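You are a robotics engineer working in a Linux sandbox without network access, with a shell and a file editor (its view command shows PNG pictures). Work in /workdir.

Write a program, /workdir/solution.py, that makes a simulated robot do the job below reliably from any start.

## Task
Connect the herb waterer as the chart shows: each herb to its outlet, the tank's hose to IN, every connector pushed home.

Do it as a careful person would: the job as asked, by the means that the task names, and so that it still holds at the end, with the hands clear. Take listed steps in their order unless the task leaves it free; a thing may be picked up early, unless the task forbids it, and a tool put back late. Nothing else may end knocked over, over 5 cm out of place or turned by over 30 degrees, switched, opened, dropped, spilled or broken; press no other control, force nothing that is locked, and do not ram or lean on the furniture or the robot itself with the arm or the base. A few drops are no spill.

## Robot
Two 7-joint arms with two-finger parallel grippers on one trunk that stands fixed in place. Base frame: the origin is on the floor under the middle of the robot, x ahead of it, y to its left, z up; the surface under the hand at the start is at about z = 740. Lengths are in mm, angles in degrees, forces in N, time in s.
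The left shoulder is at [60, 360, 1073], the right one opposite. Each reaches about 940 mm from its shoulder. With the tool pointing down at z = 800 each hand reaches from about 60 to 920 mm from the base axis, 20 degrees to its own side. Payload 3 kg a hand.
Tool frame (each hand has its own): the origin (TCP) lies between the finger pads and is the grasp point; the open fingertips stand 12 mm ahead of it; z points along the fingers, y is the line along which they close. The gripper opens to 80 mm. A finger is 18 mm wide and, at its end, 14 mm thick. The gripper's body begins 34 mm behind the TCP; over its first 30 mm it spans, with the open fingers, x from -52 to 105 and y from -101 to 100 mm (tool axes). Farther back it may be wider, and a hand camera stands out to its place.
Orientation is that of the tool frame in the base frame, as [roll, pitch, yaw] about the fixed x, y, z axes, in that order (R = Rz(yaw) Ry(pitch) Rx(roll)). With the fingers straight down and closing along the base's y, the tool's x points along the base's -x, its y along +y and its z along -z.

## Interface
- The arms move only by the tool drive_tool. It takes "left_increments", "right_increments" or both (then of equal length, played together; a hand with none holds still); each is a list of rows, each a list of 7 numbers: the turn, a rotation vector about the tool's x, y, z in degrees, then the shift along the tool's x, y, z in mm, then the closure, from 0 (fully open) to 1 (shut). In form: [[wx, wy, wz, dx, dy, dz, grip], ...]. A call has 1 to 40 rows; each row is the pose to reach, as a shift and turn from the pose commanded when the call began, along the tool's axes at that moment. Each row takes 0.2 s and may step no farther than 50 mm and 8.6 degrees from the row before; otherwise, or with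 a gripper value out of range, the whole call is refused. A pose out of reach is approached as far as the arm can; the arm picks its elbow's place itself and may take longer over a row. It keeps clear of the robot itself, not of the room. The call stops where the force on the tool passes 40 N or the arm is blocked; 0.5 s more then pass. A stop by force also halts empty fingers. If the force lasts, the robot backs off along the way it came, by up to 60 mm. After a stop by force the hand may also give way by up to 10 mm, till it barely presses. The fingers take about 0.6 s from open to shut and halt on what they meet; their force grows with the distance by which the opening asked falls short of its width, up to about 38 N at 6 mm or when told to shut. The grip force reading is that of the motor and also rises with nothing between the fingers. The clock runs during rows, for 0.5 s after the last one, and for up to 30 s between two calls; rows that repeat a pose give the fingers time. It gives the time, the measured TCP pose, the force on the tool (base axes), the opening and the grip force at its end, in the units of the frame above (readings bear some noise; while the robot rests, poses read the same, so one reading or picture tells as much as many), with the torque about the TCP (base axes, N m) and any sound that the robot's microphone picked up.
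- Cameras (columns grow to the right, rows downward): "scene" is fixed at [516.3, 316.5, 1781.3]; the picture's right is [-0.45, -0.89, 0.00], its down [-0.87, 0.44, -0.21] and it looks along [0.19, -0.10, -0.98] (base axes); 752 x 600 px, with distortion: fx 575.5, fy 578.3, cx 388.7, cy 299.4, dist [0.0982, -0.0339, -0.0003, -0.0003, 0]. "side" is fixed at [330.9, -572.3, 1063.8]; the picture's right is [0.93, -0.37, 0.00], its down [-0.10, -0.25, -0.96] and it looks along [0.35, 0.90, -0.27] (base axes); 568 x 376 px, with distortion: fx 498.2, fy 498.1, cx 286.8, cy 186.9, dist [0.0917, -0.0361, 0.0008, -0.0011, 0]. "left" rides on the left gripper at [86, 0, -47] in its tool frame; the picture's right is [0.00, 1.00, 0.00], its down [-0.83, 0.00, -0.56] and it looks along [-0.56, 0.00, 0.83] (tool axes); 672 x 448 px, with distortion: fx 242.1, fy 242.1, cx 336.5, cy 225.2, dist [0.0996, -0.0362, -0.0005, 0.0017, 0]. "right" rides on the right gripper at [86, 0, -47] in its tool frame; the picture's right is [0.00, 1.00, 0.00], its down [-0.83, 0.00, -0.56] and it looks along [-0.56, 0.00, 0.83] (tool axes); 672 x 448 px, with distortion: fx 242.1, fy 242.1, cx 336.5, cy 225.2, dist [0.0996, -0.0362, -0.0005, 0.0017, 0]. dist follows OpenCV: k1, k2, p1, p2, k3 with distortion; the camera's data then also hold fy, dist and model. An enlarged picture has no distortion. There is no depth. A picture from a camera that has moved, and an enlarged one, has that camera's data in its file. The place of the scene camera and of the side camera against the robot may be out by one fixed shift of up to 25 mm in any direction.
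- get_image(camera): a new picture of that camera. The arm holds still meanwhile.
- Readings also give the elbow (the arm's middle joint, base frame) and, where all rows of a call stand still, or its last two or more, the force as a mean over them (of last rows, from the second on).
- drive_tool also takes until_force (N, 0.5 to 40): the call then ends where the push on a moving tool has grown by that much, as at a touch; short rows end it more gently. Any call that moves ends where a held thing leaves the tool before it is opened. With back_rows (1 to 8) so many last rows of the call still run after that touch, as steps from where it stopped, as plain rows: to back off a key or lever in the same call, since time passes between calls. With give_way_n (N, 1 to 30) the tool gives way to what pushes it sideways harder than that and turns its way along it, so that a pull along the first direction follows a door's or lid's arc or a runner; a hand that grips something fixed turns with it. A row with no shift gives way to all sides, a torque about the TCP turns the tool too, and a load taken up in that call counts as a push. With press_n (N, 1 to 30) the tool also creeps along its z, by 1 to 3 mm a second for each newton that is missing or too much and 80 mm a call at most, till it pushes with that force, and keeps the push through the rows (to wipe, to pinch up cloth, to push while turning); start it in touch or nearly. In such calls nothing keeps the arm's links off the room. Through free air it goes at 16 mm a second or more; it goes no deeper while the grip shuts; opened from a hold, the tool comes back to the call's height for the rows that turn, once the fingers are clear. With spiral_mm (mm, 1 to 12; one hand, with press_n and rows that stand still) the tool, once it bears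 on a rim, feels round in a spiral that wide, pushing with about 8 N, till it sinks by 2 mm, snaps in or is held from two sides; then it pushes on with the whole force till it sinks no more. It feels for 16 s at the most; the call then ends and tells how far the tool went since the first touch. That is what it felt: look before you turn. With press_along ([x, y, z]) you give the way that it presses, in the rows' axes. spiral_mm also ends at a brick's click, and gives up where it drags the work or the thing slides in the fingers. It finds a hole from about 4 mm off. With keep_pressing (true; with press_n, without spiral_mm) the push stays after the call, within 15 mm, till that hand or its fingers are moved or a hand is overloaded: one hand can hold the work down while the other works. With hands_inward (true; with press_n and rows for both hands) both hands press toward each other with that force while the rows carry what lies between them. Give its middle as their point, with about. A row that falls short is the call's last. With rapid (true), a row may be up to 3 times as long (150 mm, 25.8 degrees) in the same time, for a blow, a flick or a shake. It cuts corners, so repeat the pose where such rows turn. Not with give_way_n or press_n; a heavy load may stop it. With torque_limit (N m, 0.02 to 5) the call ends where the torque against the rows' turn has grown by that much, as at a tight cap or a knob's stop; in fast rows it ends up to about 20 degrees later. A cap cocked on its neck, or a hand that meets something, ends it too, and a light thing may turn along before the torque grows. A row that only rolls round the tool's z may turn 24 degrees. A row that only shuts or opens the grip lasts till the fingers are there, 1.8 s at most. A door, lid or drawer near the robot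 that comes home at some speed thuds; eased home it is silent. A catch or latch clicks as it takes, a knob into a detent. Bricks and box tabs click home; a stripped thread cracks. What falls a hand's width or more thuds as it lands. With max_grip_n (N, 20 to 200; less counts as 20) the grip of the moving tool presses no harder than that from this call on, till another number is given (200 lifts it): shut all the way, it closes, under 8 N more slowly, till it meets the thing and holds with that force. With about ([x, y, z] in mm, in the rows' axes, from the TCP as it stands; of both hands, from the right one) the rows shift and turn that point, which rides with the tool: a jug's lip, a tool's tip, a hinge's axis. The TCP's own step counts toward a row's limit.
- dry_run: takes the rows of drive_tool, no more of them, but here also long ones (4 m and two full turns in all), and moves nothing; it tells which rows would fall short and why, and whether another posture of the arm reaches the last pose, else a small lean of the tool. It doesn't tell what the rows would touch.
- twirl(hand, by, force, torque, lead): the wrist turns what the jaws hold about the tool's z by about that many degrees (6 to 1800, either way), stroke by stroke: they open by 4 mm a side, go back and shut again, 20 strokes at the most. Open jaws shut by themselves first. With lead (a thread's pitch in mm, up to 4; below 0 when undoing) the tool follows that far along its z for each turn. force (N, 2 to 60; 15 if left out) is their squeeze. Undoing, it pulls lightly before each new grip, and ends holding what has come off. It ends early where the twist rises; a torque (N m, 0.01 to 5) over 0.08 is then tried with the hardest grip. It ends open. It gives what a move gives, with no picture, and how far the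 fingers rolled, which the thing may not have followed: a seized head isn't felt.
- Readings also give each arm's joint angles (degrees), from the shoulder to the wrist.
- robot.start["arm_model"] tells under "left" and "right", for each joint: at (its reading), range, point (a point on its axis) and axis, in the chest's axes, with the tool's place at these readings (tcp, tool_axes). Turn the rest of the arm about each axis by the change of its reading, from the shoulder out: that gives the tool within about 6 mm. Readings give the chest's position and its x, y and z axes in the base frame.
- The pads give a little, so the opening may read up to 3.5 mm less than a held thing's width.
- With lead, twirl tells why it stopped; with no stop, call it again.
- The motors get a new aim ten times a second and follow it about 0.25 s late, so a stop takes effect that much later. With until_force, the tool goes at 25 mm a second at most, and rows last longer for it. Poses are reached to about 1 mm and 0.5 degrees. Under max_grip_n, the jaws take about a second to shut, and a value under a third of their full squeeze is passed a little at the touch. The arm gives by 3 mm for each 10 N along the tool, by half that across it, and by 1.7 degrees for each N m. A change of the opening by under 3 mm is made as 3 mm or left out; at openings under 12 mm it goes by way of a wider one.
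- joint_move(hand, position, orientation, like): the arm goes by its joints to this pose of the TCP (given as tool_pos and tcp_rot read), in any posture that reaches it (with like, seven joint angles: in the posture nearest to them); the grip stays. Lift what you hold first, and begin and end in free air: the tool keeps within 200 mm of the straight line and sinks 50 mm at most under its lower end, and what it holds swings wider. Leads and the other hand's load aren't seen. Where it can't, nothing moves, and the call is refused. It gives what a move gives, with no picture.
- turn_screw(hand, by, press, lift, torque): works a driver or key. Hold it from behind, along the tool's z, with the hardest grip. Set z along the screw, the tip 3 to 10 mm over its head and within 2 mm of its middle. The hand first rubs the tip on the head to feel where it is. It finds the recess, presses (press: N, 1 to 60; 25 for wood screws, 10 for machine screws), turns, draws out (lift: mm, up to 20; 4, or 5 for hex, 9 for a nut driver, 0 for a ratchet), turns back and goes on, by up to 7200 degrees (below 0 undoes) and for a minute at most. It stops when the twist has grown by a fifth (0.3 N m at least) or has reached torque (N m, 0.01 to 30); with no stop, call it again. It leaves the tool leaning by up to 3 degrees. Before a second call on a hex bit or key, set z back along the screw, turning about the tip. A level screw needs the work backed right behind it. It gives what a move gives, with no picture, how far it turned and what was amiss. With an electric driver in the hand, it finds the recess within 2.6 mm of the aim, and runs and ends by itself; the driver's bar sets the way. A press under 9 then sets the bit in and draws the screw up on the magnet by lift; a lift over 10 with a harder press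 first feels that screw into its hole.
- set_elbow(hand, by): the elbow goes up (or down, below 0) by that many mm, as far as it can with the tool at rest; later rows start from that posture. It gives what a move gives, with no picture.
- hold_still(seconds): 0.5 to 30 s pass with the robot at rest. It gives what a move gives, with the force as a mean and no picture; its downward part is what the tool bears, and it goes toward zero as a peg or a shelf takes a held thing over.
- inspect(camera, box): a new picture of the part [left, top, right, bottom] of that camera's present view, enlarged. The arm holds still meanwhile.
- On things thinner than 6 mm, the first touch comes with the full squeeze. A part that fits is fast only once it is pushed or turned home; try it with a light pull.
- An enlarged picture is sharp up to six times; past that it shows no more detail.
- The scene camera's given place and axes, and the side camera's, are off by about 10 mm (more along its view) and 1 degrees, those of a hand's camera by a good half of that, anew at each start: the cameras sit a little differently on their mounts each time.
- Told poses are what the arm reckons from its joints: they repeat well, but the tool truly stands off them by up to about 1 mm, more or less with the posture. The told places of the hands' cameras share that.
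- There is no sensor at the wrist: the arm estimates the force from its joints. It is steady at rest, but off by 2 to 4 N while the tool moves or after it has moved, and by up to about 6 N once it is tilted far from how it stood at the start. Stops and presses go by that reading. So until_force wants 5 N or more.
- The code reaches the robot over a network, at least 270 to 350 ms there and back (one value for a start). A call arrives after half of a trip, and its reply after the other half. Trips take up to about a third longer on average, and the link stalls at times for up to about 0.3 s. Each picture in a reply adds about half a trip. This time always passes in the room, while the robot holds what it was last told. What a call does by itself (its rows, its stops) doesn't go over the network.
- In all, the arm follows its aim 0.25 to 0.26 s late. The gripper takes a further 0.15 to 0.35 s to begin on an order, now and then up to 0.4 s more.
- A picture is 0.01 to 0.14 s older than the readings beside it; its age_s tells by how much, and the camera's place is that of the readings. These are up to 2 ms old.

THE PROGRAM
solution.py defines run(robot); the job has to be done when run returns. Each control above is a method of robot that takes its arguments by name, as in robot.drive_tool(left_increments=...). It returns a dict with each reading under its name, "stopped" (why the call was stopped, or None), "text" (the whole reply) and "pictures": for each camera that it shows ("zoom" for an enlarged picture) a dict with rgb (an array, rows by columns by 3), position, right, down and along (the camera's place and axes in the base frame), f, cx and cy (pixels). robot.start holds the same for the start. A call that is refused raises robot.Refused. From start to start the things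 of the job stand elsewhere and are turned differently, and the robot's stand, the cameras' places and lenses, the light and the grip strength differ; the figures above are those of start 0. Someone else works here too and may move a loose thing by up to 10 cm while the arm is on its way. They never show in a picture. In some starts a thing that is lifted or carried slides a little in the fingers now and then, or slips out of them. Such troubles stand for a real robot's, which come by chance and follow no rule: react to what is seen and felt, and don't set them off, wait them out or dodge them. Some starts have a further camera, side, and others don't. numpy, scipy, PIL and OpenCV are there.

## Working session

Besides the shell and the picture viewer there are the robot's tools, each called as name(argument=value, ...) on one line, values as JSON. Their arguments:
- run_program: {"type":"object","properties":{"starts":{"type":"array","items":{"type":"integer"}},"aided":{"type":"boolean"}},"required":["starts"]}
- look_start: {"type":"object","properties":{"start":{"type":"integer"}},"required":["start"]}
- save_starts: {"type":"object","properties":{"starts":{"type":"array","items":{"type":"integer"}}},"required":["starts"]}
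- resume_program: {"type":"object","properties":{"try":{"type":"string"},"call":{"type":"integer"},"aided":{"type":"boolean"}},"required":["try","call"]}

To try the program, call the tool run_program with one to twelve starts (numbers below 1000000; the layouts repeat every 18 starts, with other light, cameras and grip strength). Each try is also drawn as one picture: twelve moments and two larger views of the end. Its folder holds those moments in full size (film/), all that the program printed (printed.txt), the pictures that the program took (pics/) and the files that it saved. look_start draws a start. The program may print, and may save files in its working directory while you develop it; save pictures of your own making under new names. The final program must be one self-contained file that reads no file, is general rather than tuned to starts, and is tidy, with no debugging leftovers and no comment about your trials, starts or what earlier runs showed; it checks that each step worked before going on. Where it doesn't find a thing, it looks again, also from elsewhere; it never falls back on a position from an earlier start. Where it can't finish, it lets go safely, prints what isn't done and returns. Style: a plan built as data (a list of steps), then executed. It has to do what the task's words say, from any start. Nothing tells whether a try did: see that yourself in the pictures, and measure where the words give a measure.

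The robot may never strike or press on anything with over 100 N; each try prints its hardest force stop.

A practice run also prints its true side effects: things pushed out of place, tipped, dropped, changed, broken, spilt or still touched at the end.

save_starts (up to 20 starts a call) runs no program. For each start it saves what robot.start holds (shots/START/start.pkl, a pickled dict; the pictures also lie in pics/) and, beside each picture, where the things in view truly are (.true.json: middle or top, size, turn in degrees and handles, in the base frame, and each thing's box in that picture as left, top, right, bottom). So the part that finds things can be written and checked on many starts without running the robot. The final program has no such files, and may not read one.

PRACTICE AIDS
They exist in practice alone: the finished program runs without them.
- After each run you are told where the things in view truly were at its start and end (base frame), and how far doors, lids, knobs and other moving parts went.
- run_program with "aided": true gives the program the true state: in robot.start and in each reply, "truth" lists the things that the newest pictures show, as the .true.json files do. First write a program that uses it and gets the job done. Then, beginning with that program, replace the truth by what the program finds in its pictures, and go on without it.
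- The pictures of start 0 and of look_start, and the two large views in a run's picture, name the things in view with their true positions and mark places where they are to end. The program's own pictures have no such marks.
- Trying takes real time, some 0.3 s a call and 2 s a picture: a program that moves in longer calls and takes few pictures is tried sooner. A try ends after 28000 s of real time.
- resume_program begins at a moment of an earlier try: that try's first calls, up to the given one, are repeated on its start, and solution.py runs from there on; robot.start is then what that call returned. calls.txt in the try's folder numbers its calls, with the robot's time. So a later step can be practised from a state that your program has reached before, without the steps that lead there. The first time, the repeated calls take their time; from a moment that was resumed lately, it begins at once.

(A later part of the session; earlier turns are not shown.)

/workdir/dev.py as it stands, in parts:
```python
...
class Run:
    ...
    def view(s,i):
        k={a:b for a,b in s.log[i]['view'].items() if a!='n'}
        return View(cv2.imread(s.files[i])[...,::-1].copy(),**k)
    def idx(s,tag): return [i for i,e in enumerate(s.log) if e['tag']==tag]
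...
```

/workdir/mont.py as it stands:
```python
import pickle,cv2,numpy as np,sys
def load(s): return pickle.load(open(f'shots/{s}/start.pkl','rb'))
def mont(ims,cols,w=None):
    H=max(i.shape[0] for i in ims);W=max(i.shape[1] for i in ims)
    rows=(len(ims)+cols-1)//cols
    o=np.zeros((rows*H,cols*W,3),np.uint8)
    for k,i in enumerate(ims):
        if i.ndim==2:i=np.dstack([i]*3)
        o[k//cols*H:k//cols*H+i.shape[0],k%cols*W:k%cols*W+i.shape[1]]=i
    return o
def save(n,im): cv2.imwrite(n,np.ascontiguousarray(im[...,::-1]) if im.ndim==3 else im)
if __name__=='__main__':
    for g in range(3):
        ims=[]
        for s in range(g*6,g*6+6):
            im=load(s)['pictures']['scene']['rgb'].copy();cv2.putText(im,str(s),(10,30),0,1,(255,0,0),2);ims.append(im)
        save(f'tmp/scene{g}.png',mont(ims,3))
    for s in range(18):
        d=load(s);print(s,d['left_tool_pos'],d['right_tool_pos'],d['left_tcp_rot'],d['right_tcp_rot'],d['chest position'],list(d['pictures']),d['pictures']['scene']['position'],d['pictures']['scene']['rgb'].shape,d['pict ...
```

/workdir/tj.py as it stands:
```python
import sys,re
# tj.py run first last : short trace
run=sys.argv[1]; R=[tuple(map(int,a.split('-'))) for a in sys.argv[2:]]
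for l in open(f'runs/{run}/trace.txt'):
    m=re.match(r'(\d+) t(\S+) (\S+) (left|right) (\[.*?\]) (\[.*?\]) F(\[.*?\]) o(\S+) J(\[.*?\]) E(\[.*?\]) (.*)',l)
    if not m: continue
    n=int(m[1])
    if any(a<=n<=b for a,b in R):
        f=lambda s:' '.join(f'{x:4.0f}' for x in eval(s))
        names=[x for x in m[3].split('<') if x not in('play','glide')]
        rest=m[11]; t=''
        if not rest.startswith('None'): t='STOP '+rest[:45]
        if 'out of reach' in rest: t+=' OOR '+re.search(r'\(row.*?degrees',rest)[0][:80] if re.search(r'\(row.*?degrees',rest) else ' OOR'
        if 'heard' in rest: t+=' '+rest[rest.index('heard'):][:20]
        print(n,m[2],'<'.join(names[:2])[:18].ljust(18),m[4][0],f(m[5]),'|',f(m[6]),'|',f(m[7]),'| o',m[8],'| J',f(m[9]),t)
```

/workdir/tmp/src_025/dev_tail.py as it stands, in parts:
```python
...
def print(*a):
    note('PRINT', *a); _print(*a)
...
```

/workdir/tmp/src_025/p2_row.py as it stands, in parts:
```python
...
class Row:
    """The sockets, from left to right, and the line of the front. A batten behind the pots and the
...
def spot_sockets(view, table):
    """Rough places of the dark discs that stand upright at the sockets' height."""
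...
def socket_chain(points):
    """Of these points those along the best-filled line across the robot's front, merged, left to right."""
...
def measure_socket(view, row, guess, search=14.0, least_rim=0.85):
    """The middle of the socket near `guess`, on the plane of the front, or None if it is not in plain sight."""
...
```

View /workdir/tmp/a.png

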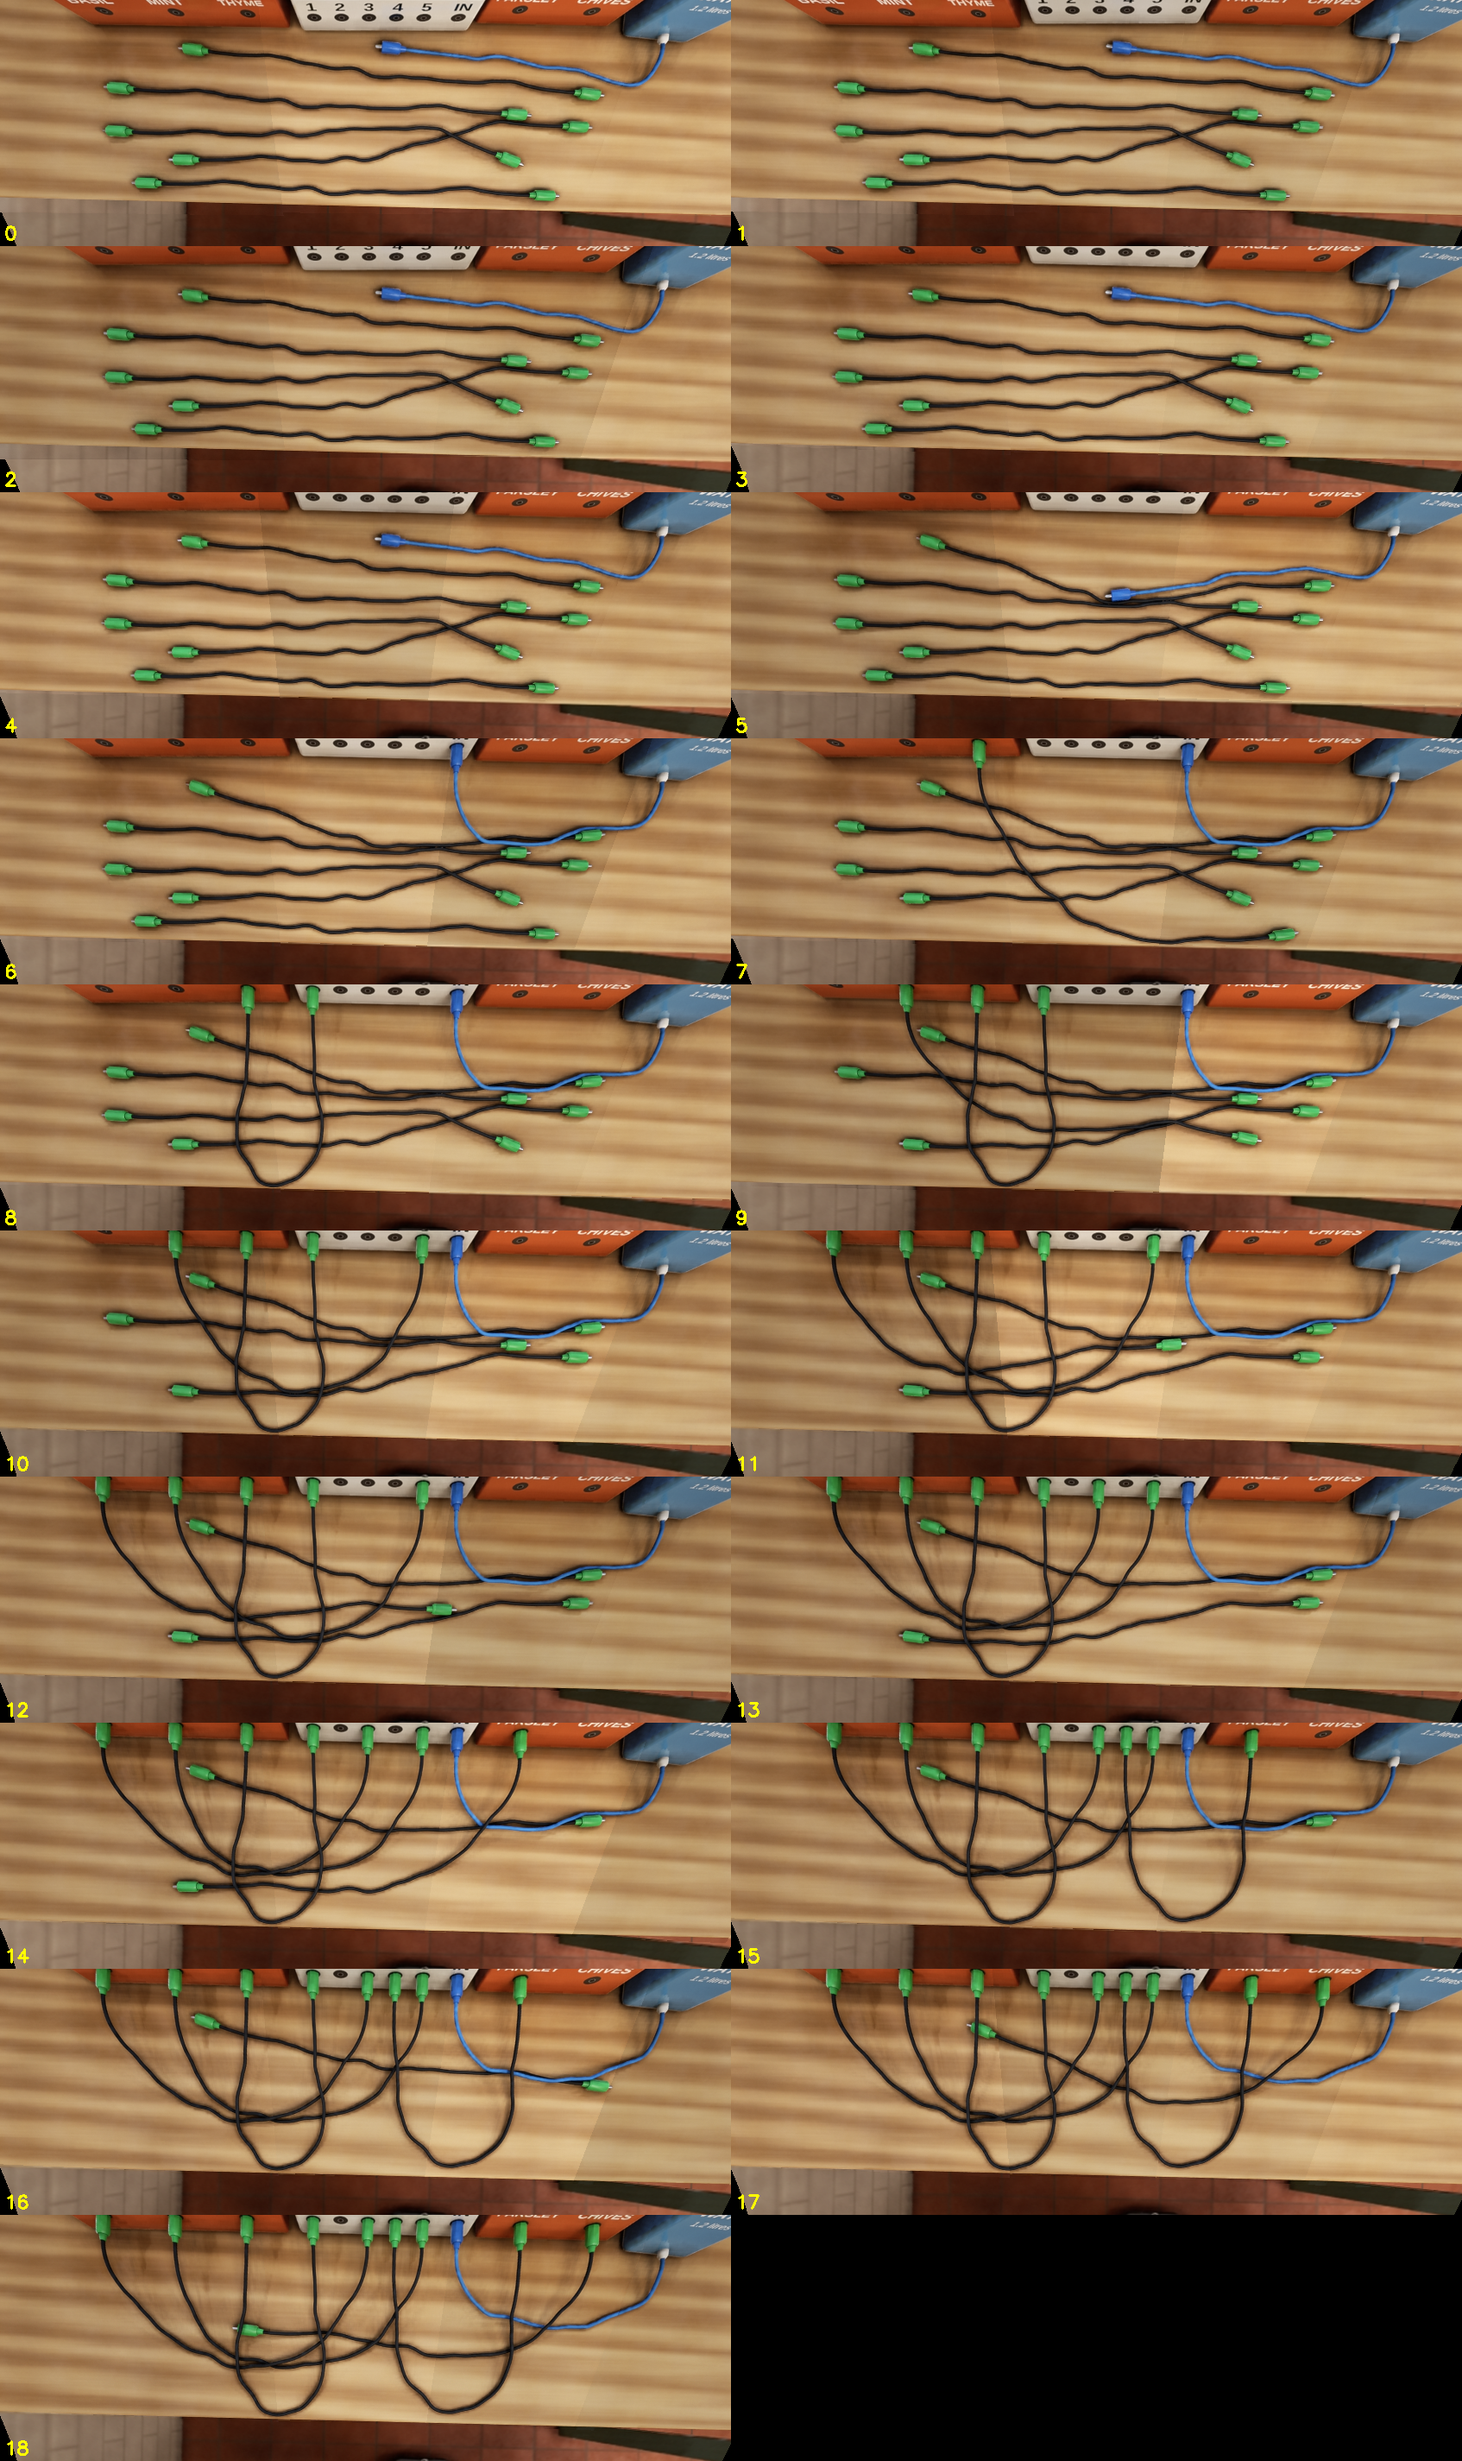

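```bash
cd /workdir && cat > ev.sh <<'E'
# brief events of a run
cut -c1-${2:-150} runs/$1/events.txt | grep -v -E '\] (close|gripped|held|moved|push back)|carry 135.00 0|push 30.00 ..heard: snap|gap (-|0\.[0-4])'
E
sh ev.sh 025_start119; grep -h STOP <(python tj.py 025_start119 0-600) | grep -v 'grown' | cut -c1-220 | head -20
```

```text
[55 p29 t83] push 33.00 [] [-22.9  -0.5   0.1] -0.80 [ 0.6 -0.7  1.3] [-0.1  0.   0.1]
[68 p34 t109] tank 33.95 right [  52.1 -451.8   46.5] [-0.4 39.2  0.1] F[-0.2 -0.1  0.4] o0.0
[76 p39 t116] MOVE the tank's hose t 8 [ 51.5 -46.7   7.5] 81 [79, 79, 90, 90, 90] 11 279.00
[76 p39 t116] rake [ 36.6 -50.6  19.5] left
[89 p44 t146] MOVE the tank's hose t 8 [135.6 -49.5   7.6] 98 [90, 90, 90, 90, 90] 11 280.00
[113 p50 t199] gap 0.94 [ 0.1 -0.5  0. ]
[116 p50 t206] regrip right [  22.3 -139.4   46.3] [-0.4 31.8 -0.2] F[-1.  -2.7  0.4] o14.2
[118 p50 t212] push 33.00 [] [ 1.1 -1.6 -0.1] -0.10 [-0.8 -4.1 -0.1] [ 0.  -0.1 -0. ]
[128 p56 t221] MOVE pot 2 to outlet 5 7 [ 216.6 -208.7    7.5] 262 [90, 90, 90, 90, 90] 10 279.00
[158 p67 t280] MOVE pot 2 to outlet 5 1 [206.3 383.    7.5] 88 [90, 90, 90, 90, 90] 9 279.00
[168 p69 t302] carry 150.00 0
[191 p78 t348] push 33.00 [] [-0.8 -0.3 -0. ] -0.10 [-5.5 -2.4  4. ] [ 0.1 -0.1  0.1]
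[204 p83 t373] push 33.00 [] [-2.3 -0.2  0.1] -0.50 [-5.2 -0.2  0.8] [-0.  -0.3  0.1]
[212 p88 t379] MOVE pot 3 to outlet 1 2 [229.9 257.1   7.5] 80 [90, 90, 90, 90] 8 280.00
[242 p99 t437] MOVE pot 3 to outlet 1 3 [ 200.8 -328.2    7.5] 275 [90, 90, 90, 90] 7 282.00
[260 p104 t479] push 30.00 [] [ 1.7 -0.1 -2.8] -1.05 [-3.7 -1.7 -1.3] [-0.  -0.1  0. ]
[264 p105 t484] gap 6.57 [0.1 0.  0. ]
[267 p105 t491] regrip left [28.3 62.  46.4] [ 0.1 30.8  0.1] F[ 0.  -1.2  2.7] o14.2
[269 p105 t496] push 33.00 [] [-5.1 -0.9 -1.5] -0.50 [-3.2 -1.   1.7] [-0.1  0.   0.1]
[273 p106 t502] gap 6.17 [0.5 0.3 0. ]
[276 p106 t509] regrip left [27.3 61.8 45.5] [-0.  31.8 -0.3] F[-0.1 -1.2  1.4] o14.2
[278 p106 t516] push 36.00 ['heard: snap'] [-0.1 -0.3  0.2] -0.50 [-4.7 -2.8  2.4] [-0.1 -0.   0.1]
[282 p107 t522] gap 0.57 [ 0.6 -0.2  0. ]
[285 p107 t528] regrip left [21.7 61.7 46.7] [-0.3 29.7  0. ] F[-1.  -1.7  1.9] o14.2
[287 p107 t536] push 38.00 [] [ 1.1 -0.1  0.2] -1.10 [-4.8 -2.2  3.9] [-0.  -0.1  0.1]
[297 p113 t544] MOVE pot 1 to outlet 3 0 [165.7 366.7   7.5] 80 [90, 90, 90] 6 282.00
[316 p118 t586] push 30.00 [] [ 7.2  2.5 -0.6] -0.56 [-4.4  1.7  2.8] [-0.1 -0.   0.1]
[320 p119 t592] gap 4.97 [12.4  2.2  0. ]
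[323 p119 t599] regrip left [ 23.1 356.4  45.7] [ 2.9 30.8  0.3] F[-1.  -1.1  1.4] o14.2
[325 p119 t606] push 33.00 ['heard: snap'] [-0.2  0.6  0.1] -0.50 [-4.6 -1.1  4.3] [-0.2 -0.2  0.1]
[335 p125 t615] MOVE pot 1 to outlet 3 5 [ 143.9 -142.1    7.7] 274 [83, 90, 83] 5 280.00
[335 p125 t615] rake [ 128.6 -138.1   19.5] right
[348 p130 t641] MOVE pot 1 to outlet 3 5 [ 174.1 -140.9    7.6] 258 [90, 90, 90] 5 280.00
[372 p136 t694] gap 0.65 [-0.5 -0.8  0. ]
[375 p136 t701] regrip left [ 22.1 -13.7  45.4] [ 0.4 30.8  0. ] F[-1.1 -1.1  2. ] o14.2
[377 p136 t708] push 33.00 [] [ 0.9 -0.3 -0.6] -0.40 [-4.4  0.2  1.7] [ 0.1 -0.2  0.1]
[387 p142 t716] MOVE pot 4 to outlet 4 9 [ 196.4 -407.7    7.5] 266 [90, 90] 4 281.00
[397 p144 t740] carry 150.00 0
[416 p153 t768] MOVE pot 4 to outlet 4 6 [148.8 181.6   7.5] 82 [90, 90] 3 280.00
[416 p153 t768] relay 6 left 20.50 -4.00 0.00 False [148.2 185.5  20.7] [135.  210.    7.5] 107.20
[437 p160 t806] MOVE pot 4 to outlet 4 6 [135.7 217.3   7.5] 80 [90, 90] 3 281.00
[437 p160 t806] rake [121.  213.4  19.5] left
[449 p165 t827] MOVE pot 4 to outlet 4 6 [164.6 221.1   7.6] 94 [90, 90] 3 282.00
[468 p170 t867] push 30.00 [] [ 0.3 -0.1 -2.1] -0.86 [ 0.3 -0.1  1.9] [-0.1 -0.   0.1]
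[472 p171 t873] gap 5.01 [0.1 0.3 0. ]
[475 p171 t879] regrip left [ 28.1 -52.1  45.8] [-0.1 31.2 -0.2] F[ 0.1 -0.8  2.3] o14.2
[477 p171 t886] push 33.00 ['heard: snap'] [ 0.  -0.   0.3] -0.40 [-4.2 -1.3  2.2] [ 0.1 -0.1  0. ]
[487 p177 t895] MOVE pot 5 to outlet 2 10 [ 128.6 -318.3    7.5] 275 [90] 2 281.00
[517 p188 t948] MOVE pot 5 to outlet 2 4 [ 88.4 162.8   7.6] 80 [90] 1 280.00
[517 p188 t948] rake [ 85.1 119.4  15.8] left
[530 p193 t973] MOVE pot 5 to outlet 2 4 [107.4 171.8   7.5] 86 [90] 1 280.00
[561 p201 t1038] gap 0.52 [-1.   2.7  0. ]
[591 p210 t1097] PRINT All connectors are home.
55 82.6 shift<push         l  743  341  783 |  180   32 -180 |    1   -1    1 | o 0.0 | J    4   45    3  111   33  -10  -28 STOP stopped in row 13 (left hand): the force on t
68 109.4 push_tank_back<loo r  728 -363  786 |  180   39  180 |   -0   -0    0 | o 0.0 | J  -18   50   27  114   38  -27  -48 STOP stopped in row 11 (right hand): the force on 
109 193.7 shift<push         r  762  -51  791 | -180   29  180 |    0    0   -0 | o 13.9 | J   55   62  -34   88   39   16    8 STOP stopped in row 28 (right hand): the force on  heard: snap stops so
118 212.4 shift<push         r  758  -51  787 | -180   28 -180 |   -1   -4   -0 | o 14.2 | J   54   62  -33   88   38   16    8 STOP stopped in row 21 (right hand): the force on 
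148 271.1 shift<push         l  767   -1  793 |  179   32  180 |   -3   -0    1 | o 13.9 | J   59   68  -38   80   37   18   16 STOP stopped in row 34 (left hand): the force on t heard: snap stops so
191 348.1 shift<push         l  764  242  784 |  180   33 -179 |   -6   -2    4 | o 0.0 | J   19   49  -13  105  -25   -6   39 STOP stopped in row 25 (left hand): the force on t
204 373.0 shift<push         r  767 -135  784 | -180   32 -180 |   -5   -0    1 | o 0.0 | J   31   52  -16   98  -16    0   40 STOP stopped in row 25 (right hand): the force on 
232 428.2 shift<push         l  765  244  792 |  180   30 -178 |   -3   -1    3 | o 13.9 | J   16   47  -10  105  -22   -0   36 STOP stopped in row 33 (left hand): the force on t heard: snap stops so
260 478.8 shift<push         l  762  151  789 | -180   24 -180 |   -4   -2   -1 | o 13.9 | J   40   52  -23   97   31   13   -0 STOP stopped in row 28 (left hand): the force on t
269 496.5 shift<push         l  753  151  785 |  180   28 -180 |   -3   -1    2 | o 14.2 | J   40   52  -22  100   30    6    1 STOP stopped in row 18 (left hand): the force on t
278 516.1 shift<push         l  758  151  787 |  180   28  180 |   -5   -3    2 | o 14.2 | J   39   52  -21   99   28    7    2 STOP stopped in row 25 (left hand): the force on t heard: snap stops so
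287 535.7 shift<push         l  759  152  787 |  180   27  180 |   -5   -2    4 | o 14.2 | J   38   52  -21   99   27    8    3 STOP stopped in row 25 (left hand): the force on t
316 586.2 shift<push         l  752  445  786 |  180   30 -177 |   -4    2    3 | o 14.2 | J  -17   46    5  106  -42   -4   30 STOP stopped in row 33 (left hand): the force on t
325 605.8 shift<push         l  758  446  787 |  180   28 -177 |   -5   -1    4 | o 14.2 | J  -23   47   11  104  -43    3   28 STOP stopped in row 22 (left hand): the force on t heard: snap stops so
368 688.7 shift<push         l  767   75  792 |  180   29  180 |   -3   -1    3 | o 13.9 | J   52   60  -32   89   39   14    4 STOP stopped in row 34 (left hand): the force on t heard: snap stops so
377 707.7 shift<push         l  760   76  786 |  180   28  180 |   -4    0    2 | o 14.2 | J   52   60  -31   90   39   15    4 STOP stopped in row 21 (left hand): the force on t
406 759.5 shift<push         r  757 -136  788 | -180   30 -180 |   -4    2    0 | o 14.2 | J   30   50  -14  100  -15    4   38 STOP stopped in row 25 (right hand): the force on  heard: snap stops so
468 867.1 shift<push         l  760   37  790 |  180   24  180 |    0   -0    2 | o 13.9 | J   34   55  -11   86   -9   18   37 STOP stopped in row 26 (left hand): the force on t
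477 886.1 shift<push         l  758   38  787 |  180   28  180 |   -4   -1    2 | o 14.2 | J   37   55  -14   88  -11   14   40 STOP stopped in row 23 (left hand): the force on t heard: snap stops so
507 938.0 shift<push         r  758 -235  793 | -179   30  180 |   -6    2    2 | o 13.9 | J   19   46  -12  106  -21   -2   35 STOP stopped in row 25 (right hand): the force on  heard: snap stops so
```

run_program(starts=[111,113,124,125], aided=true)

```text
start 111: the program ran to its end; ended at 1417 s after 743 calls; force stops 4, the hardest at 40 N; side effects: none; picture: runs/026_start111/film.png
truly, at the start (base frame, mm): black tube middle [436.0, 13.0, 743.0]; green connector middle [437.0, 310.0, 748.0], turned 168.0 degrees; green connector middle [434.0, -283.0, 748.0], turned 175.0 degrees; black tube middle [466.0, 93.0, 743.0]; green connector middle [444.0, 389.0, 748.0], turned 172.0 degrees; green connector middle [488.0, -203.0, 748.0], turned 180.0 degrees; black tube middle [525.0, -70.0, 743.0]; green connector middle [502.0, 226.0, 748.0], turned 145.0 degrees; green connector middle [554.0, -366.0, 748.0], turned 166.0 degrees; black tube middle [533.0, 90.0, 743.0]; green connector middle [505.0, 385.0, 748.0], turned 164.0 degrees; green connector middle [554.0, -207.0, 748.0], turned 179.0 degrees; black tube middle [614.0, 82.0, 743.0]; green connector middle [626.0, 378.0, 748.0], turned 158.0 degrees; green connector middle [601.0, -215.0, 748.0], turned 103.0 degrees; blue hose middle [601.0, -236.0, 746.0]
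truly, at the end (base frame, mm): black tube middle [515.0, 142.0, 757.0]; green connector middle [668.0, 185.0, 780.0], turned 52.0 degrees; green connector middle [667.0, 90.0, 780.0], turned 150.0 degrees; black tube middle [550.0, -37.0, 764.0]; green connector middle [667.0, -23.0, 780.0], turned 33.0 degrees; green connector middle [667.0, -186.0, 780.0], turned 139.0 degrees; black tube middle [537.0, -107.0, 757.0]; green connector middle [668.0, 52.0, 780.0], turned -83.0 degrees; green connector middle [667.0, -286.0, 779.0], turned 172.0 degrees; black tube middle [539.0, 97.0, 758.0]; green connector middle [668.0, 284.0, 780.0], turned -3.0 degrees; green connector middle [668.0, -62.0, 780.0], turned 142.0 degrees; black tube middle [546.0, 186.0, 756.0]; green connector middle [668.0, 385.0, 780.0], turned 9.0 degrees; green connector middle [668.0, 14.0, 780.0], turned -85.0 degrees; blue hose middle [582.0, -224.0, 752.0]
pot 2 to outlet 5 (from the left): the fingers came down on something
pot 2 to outlet 5 (from the left): the right hand's opening of 0.0 mm shows a bad grip
pot 2 to outlet 5 (from the left): the right hand's opening of 3.2 mm shows a bad grip
pot 2 to outlet 5 (from the left): the right hand's opening of 0.0 mm shows a bad grip
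All connectors are home.

start 113: the program ran to its end; ended at 1189 s after 628 calls; force stops 1, the hardest at 40 N; side effects: none; picture: runs/026_start113/film.png
truly, at the start (base frame, mm): black tube middle [453.0, 43.0, 743.0]; green connector middle [442.0, 340.0, 748.0], turned 172.0 degrees; green connector middle [463.0, -253.0, 748.0], turned 179.0 degrees; black tube middle [475.0, 126.0, 743.0]; green connector middle [457.0, 421.0, 748.0], turned 162.0 degrees; green connector middle [540.0, -160.0, 748.0], turned -68.0 degrees; black tube middle [514.0, 49.0, 743.0]; green connector middle [503.0, 346.0, 748.0], turned 155.0 degrees; green connector middle [525.0, -247.0, 748.0], turned 175.0 degrees; black tube middle [595.0, 134.0, 743.0]; green connector middle [616.0, 427.0, 748.0], turned 0.0 degrees; green connector middle [602.0, -159.0, 748.0], turned -173.0 degrees; black tube middle [609.0, 200.0, 745.0]; green connector middle [605.0, 497.0, 748.0], turned -1.0 degrees; green connector middle [602.0, -96.0, 748.0], turned 177.0 degrees; blue hose middle [633.0, -189.0, 745.0]
truly, at the end (base frame, mm): black tube middle [521.0, 174.0, 759.0]; green connector middle [667.0, 235.0, 780.0], turned 23.0 degrees; green connector middle [668.0, 150.0, 780.0], turned 167.0 degrees; black tube middle [541.0, 179.0, 757.0]; green connector middle [667.0, 334.0, 780.0], turned 25.0 degrees; green connector middle [668.0, -2.0, 780.0], turned 105.0 degrees; black tube middle [527.0, -15.0, 758.0]; green connector middle [668.0, 37.0, 780.0], turned 48.0 degrees; green connector middle [667.0, -135.0, 780.0], turned 164.0 degrees; black tube middle [545.0, -40.0, 754.0]; green connector middle [667.0, 113.0, 780.0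], turned 33.0 degrees; green connector middle [668.0, -235.0, 780.0], turned -169.0 degrees; black tube middle [546.0, 235.0, 756.0]; green connector middle [668.0, 434.0, 780.0], turned 33.0 degrees; green connector middle [668.0, 74.0, 780.0], turned 173.0 degrees; blue hose middle [592.0, -205.0, 756.0]
pot 5 to outlet 2 (from the left): the left hand's opening of 3.8 mm shows a bad grip
pot 5 to outlet 2 (from the left): the right hand's opening of 0.0 mm shows a bad grip
All connectors are home.

start 124: the program ran to its end; ended at 1696 s after 899 calls; force stops 2, the hardest at 44 N; side effects: none; picture: runs/026_start124/film.png
truly, at the start (base frame, mm): black tube middle [351.0, 29.0, 743.0]; green connector middle [346.0, 326.0, 748.0], turned 168.0 degrees; green connector middle [357.0, -268.0, 748.0], turned 177.0 degrees; black tube middle [395.0, 201.0, 743.0]; green connector middle [405.0, 498.0, 748.0], turned 164.0 degrees; green connector middle [384.0, -95.0, 748.0], turned 173.0 degrees; black tube middle [425.0, 7.0, 743.0]; green connector middle [425.0, 303.0, 748.0], turned 166.0 degrees; green connector middle [424.0, -290.0, 748.0], turned 175.0 degrees; black tube middle [555.0, 228.0, 743.0]; green connector middle [552.0, 525.0, 748.0], turned 155.0 degrees; green connector middle [567.0, -68.0, 748.0], turned 167.0 degrees; black tube middle [524.0, 124.0, 743.0]; green connector middle [504.0, 421.0, 748.0], turned 162.0 degrees; green connector middle [546.0, -172.0, 748.0], turned -180.0 degrees; blue hose middle [495.0, -194.0, 745.0]
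truly, at the end (base frame, mm): black tube middle [423.0, 157.0, 757.0]; green connector middle [568.0, 235.0, 780.0], turned -3.0 degrees; green connector middle [567.0, 148.0, 780.0], turned 131.0 degrees; black tube middle [454.0, 7.0, 765.0]; green connector middle [567.0, 35.0, 780.0], turned 42.0 degrees; green connector middle [568.0, -136.0, 780.0], turned 91.0 degrees; black tube middle [441.0, -46.0, 756.0]; green connector middle [568.0, 110.0, 780.0], turned 35.0 degrees; green connector middle [567.0, -236.0, 780.0], turned 163.0 degrees; black tube middle [447.0, 234.0, 756.0]; green connector middle [568.0, 435.0, 780.0], turned -1.0 degrees; green connector middle [567.0, 72.0, 780.0], turned -90.0 degrees; black tube middle [463.0, 134.0, 761.0]; green connector middle [568.0, 335.0, 780.0], turned 5.0 degrees; green connector middle [567.0, -4.0, 780.0], turned 90.0 degrees; blue hose middle [502.0, -150.0, 756.0]
the tank's hose to IN: the right hand does not reach [ 531. -368.  785.]
pot 2 to outlet 5 (from the left): the right hand was stopped: stopped in row 4 (right hand): the held thing left the tool; the commanded pose is now the measured one
pot 2 to outlet 5 (from the left): something is in the hand's way before the socket
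All connectors are home.

start 125: the program ran to its end; ended at 66 s after 40 calls; force stops 0; side effects: none; picture: runs/026_start125/film.png
truly, at the start (base frame, mm): black tube middle [443.0, 161.0, 743.0]; green connector middle [434.0, 458.0, 748.0], turned 157.0 degrees; green connector middle [452.0, -136.0, 748.0], turned 173.0 degrees; black tube middle [471.0, 234.0, 743.0]; green connector middle [457.0, 531.0, 748.0], turned 168.0 degrees; green connector middle [485.0, -62.0, 748.0], turned 177.0 degrees; black tube middle [539.0, 130.0, 744.0]; green connector middle [504.0, 424.0, 748.0], turned -33.0 degrees; green connector middle [556.0, -166.0, 748.0], turned 164.0 degrees; black tube middle [546.0, 317.0, 747.0]; green connector middle [529.0, 609.0, 749.0], turned -5.0 degrees; green connector middle [661.0, 63.0, 748.0], turned -134.0 degrees; black tube middle [546.0, 213.0, 745.0]; green connector middle [584.0, 498.0, 748.0], turned 45.0 degrees; green connector middle [388.0, -11.0, 746.0], turned 160.0 degrees; blue hose middle [626.0, -91.0, 745.0]
truly, at the end (base frame, mm): black tube middle [443.0, 161.0, 743.0]; green connector middle [434.0, 458.0, 748.0], turned 157.0 degrees; green connector middle [452.0, -136.0, 748.0], turned 173.0 degrees; black tube middle [471.0, 234.0, 743.0]; green connector middle [457.0, 531.0, 748.0], turned 168.0 degrees; green connector middle [485.0, -62.0, 748.0], turned 177.0 degrees; black tube middle [539.0, 130.0, 744.0]; green connector middle [504.0, 424.0, 748.0], turned -33.0 degrees; green connector middle [556.0, -166.0, 748.0], turned 164.0 degrees; black tube middle [546.0, 317.0, 747.0]; green connector middle [529.0, 609.0, 749.0], turned -5.0 degrees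; green connector middle [661.0, 63.0, 748.0], turned -134.0 degrees; black tube middle [546.0, 213.0, 745.0]; green connector middle [584.0, 498.0, 748.0], turned 45.0 degrees; green connector middle [388.0, -11.0, 746.0], turned 160.0 degrees; blue hose middle [626.0, -91.0, 745.0]
Not done: the views of the sockets do not agree
```

```bash
cd /workdir && cat > t1.py <<'E'
from dev import *
r=Run('026_start125')
print(len(r.log),[ (e['hand'][0],e['tag']) for e in r.log][:8])
V=[r.view(i) for i in range(len(r.log))]
ims=[cv2.resize(v.rgb,(448,299),interpolation=cv2.INTER_AREA) for v in V]
pts=[p for v in V[:3] for p in spot_sockets(v,740.)]
print(np.array(pts)); line=socket_chain(pts); print(line)
save('tmp/a.png',mont([ims[i] for i in (0,1,2,3,4,5,8,11,12)],3))
E
python t1.py
```

```text
19 [('l', 'find_sockets'), ('l', 'find_sockets'), ('l', 'find_sockets'), ('l', 'find_sockets'), ('l', 'find_sockets'), ('l', 'find_sockets'), ('l', 'find_sockets'), ('l', 'find_sockets')]
[[ 676.9 -132.7  780. ]
 [ 675.8   98.   780. ]
 [ 675.9   50.4  780. ]
 [ 676.3  -33.8  780. ]
 [ 675.5  134.9  780. ]
 [ 676.5 -132.7  780. ]
 [ 675.4   97.9  780. ]
 [ 675.6   50.4  780. ]
 [ 675.8  -33.6  780. ]
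 [ 674.6  249.   780. ]
 [ 674.8  211.2  780. ]
 [ 675.   173.3  780. ]
 [ 675.2  135.7  780. ]
 [ 648.4  338.2  780. ]
 [ 675.1  211.2  780. ]
 [ 675.1  173.5  780. ]
 [ 675.2  135.7  780. ]
 [ 674.6  249.   780. ]
 [ 648.2  338.1  780. ]
 [ 635.4  436.9  780. ]
 [ 622.5  536.1  780. ]]
[[ 622.5  536.1  780. ]
 [ 635.4  436.9  780. ]
 [ 648.4  338.2  780. ]
 [ 674.6  249.   780. ]
 [ 674.8  211.2  780. ]
 [ 675.   173.3  780. ]
 [ 675.5  134.9  780. ]
 [ 675.8   98.   780. ]
 [ 675.9   50.4  780. ]
 [ 676.3  -33.8  780. ]
 [ 676.9 -132.7  780. ]]
```

View /workdir/tmp/a.png

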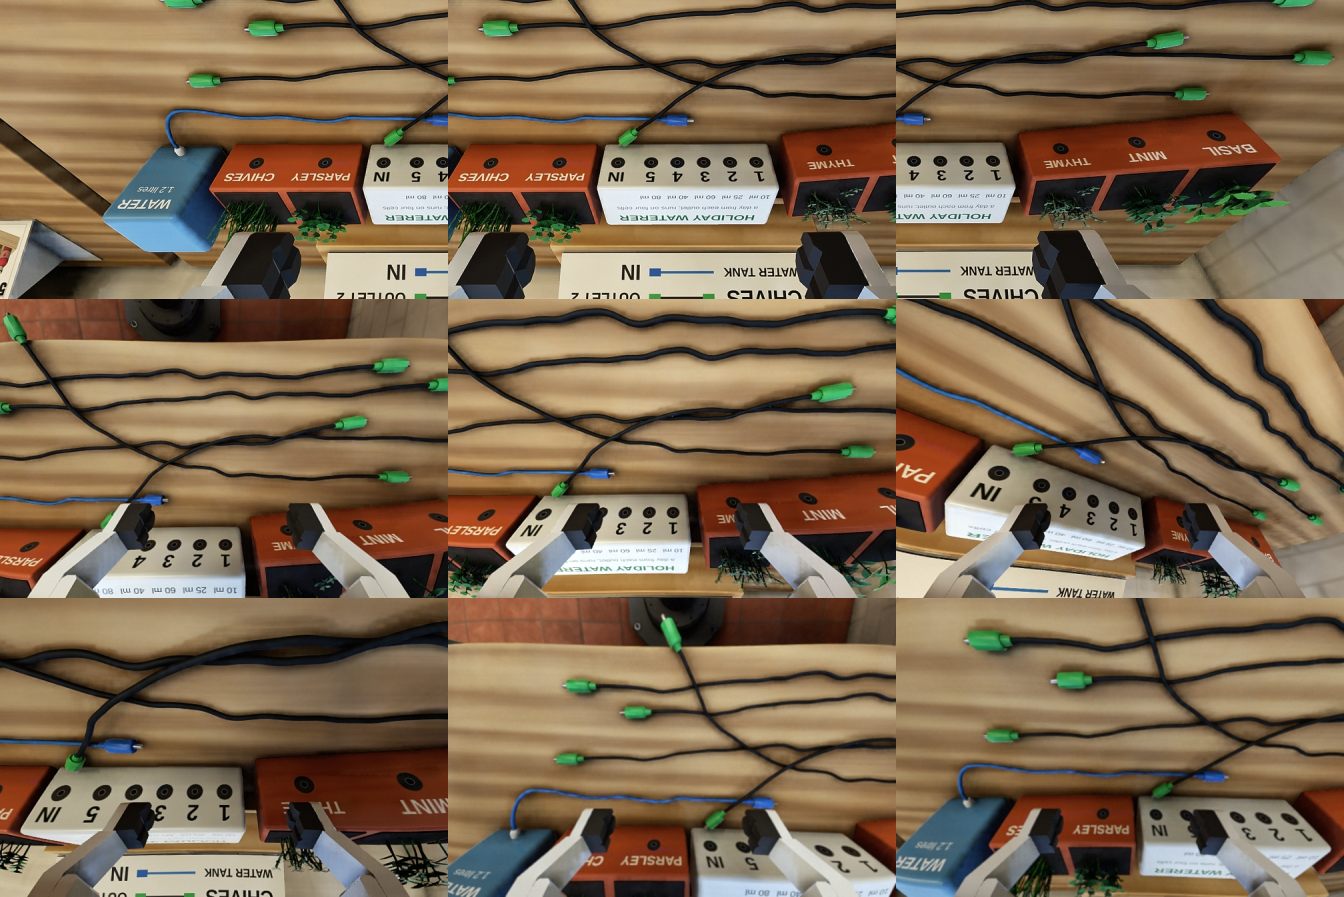

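```bash
cd /workdir && cat > t1.py <<'E'
from dev import *
for name in ['026_start125','026_start111','026_start113','026_start124','025_start114','025_start119']:
    r=Run(name)
    I=r.idx('find_sockets')
    V=[r.view(i) for i in I]
    line=socket_chain([p for v in V[:3] for p in spot_sockets(v,740.)])
    row=Row(line); counts=np.zeros(11,int); per=[]
    for v in V[3:]:
        f=[k for k,s in enumerate(line) if measure_socket(v,row,s) is not None]; counts[f]+=1; per.append(len(f))
    print(name,counts,per, [sum(measure_socket(v,row,s) is not None for s in line) for v in V[:3]])
E
python t1.py
```

```text
026_start125 [ 1  2  5 13 13 12  8  8 12 11  6] [4, 5, 6, 4, 8, 7, 6, 5, 4, 5, 7, 9, 3, 8, 4, 6] [4, 9, 5]
026_start111 [ 3  7  8 11 13 11  9  8 11 10  4] [6, 8, 7, 6, 9, 8, 7, 5, 4, 5, 6, 9, 3, 7, 5, 0] [8, 9, 3]
026_start113 [ 4  7  8 12 12 11  9 10 10  7  2] [6, 8, 7, 6, 9, 8, 7, 5, 1, 4, 6, 9, 3, 7, 2, 4] [7, 10, 4]
026_start124 [ 4  6  8 13 13 12  8  8 12 11  5] [6, 8, 7, 6, 9, 8, 6, 5, 4, 5, 7, 8, 3, 8, 4, 6] [7, 8, 4]
025_start114 [ 4  6  7  9 11 11  7  9 13 11  6] [7, 8, 7, 7, 9, 8, 5, 5, 2, 5, 7, 6, 4, 7, 3, 4] [3, 9, 8]
025_start119 [ 3  5  7 12 11 11  6  7 11 11  6] [5, 8, 7, 5, 8, 7, 6, 5, 5, 5, 8, 7, 3, 5, 2, 4] [7, 10, 4]
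```

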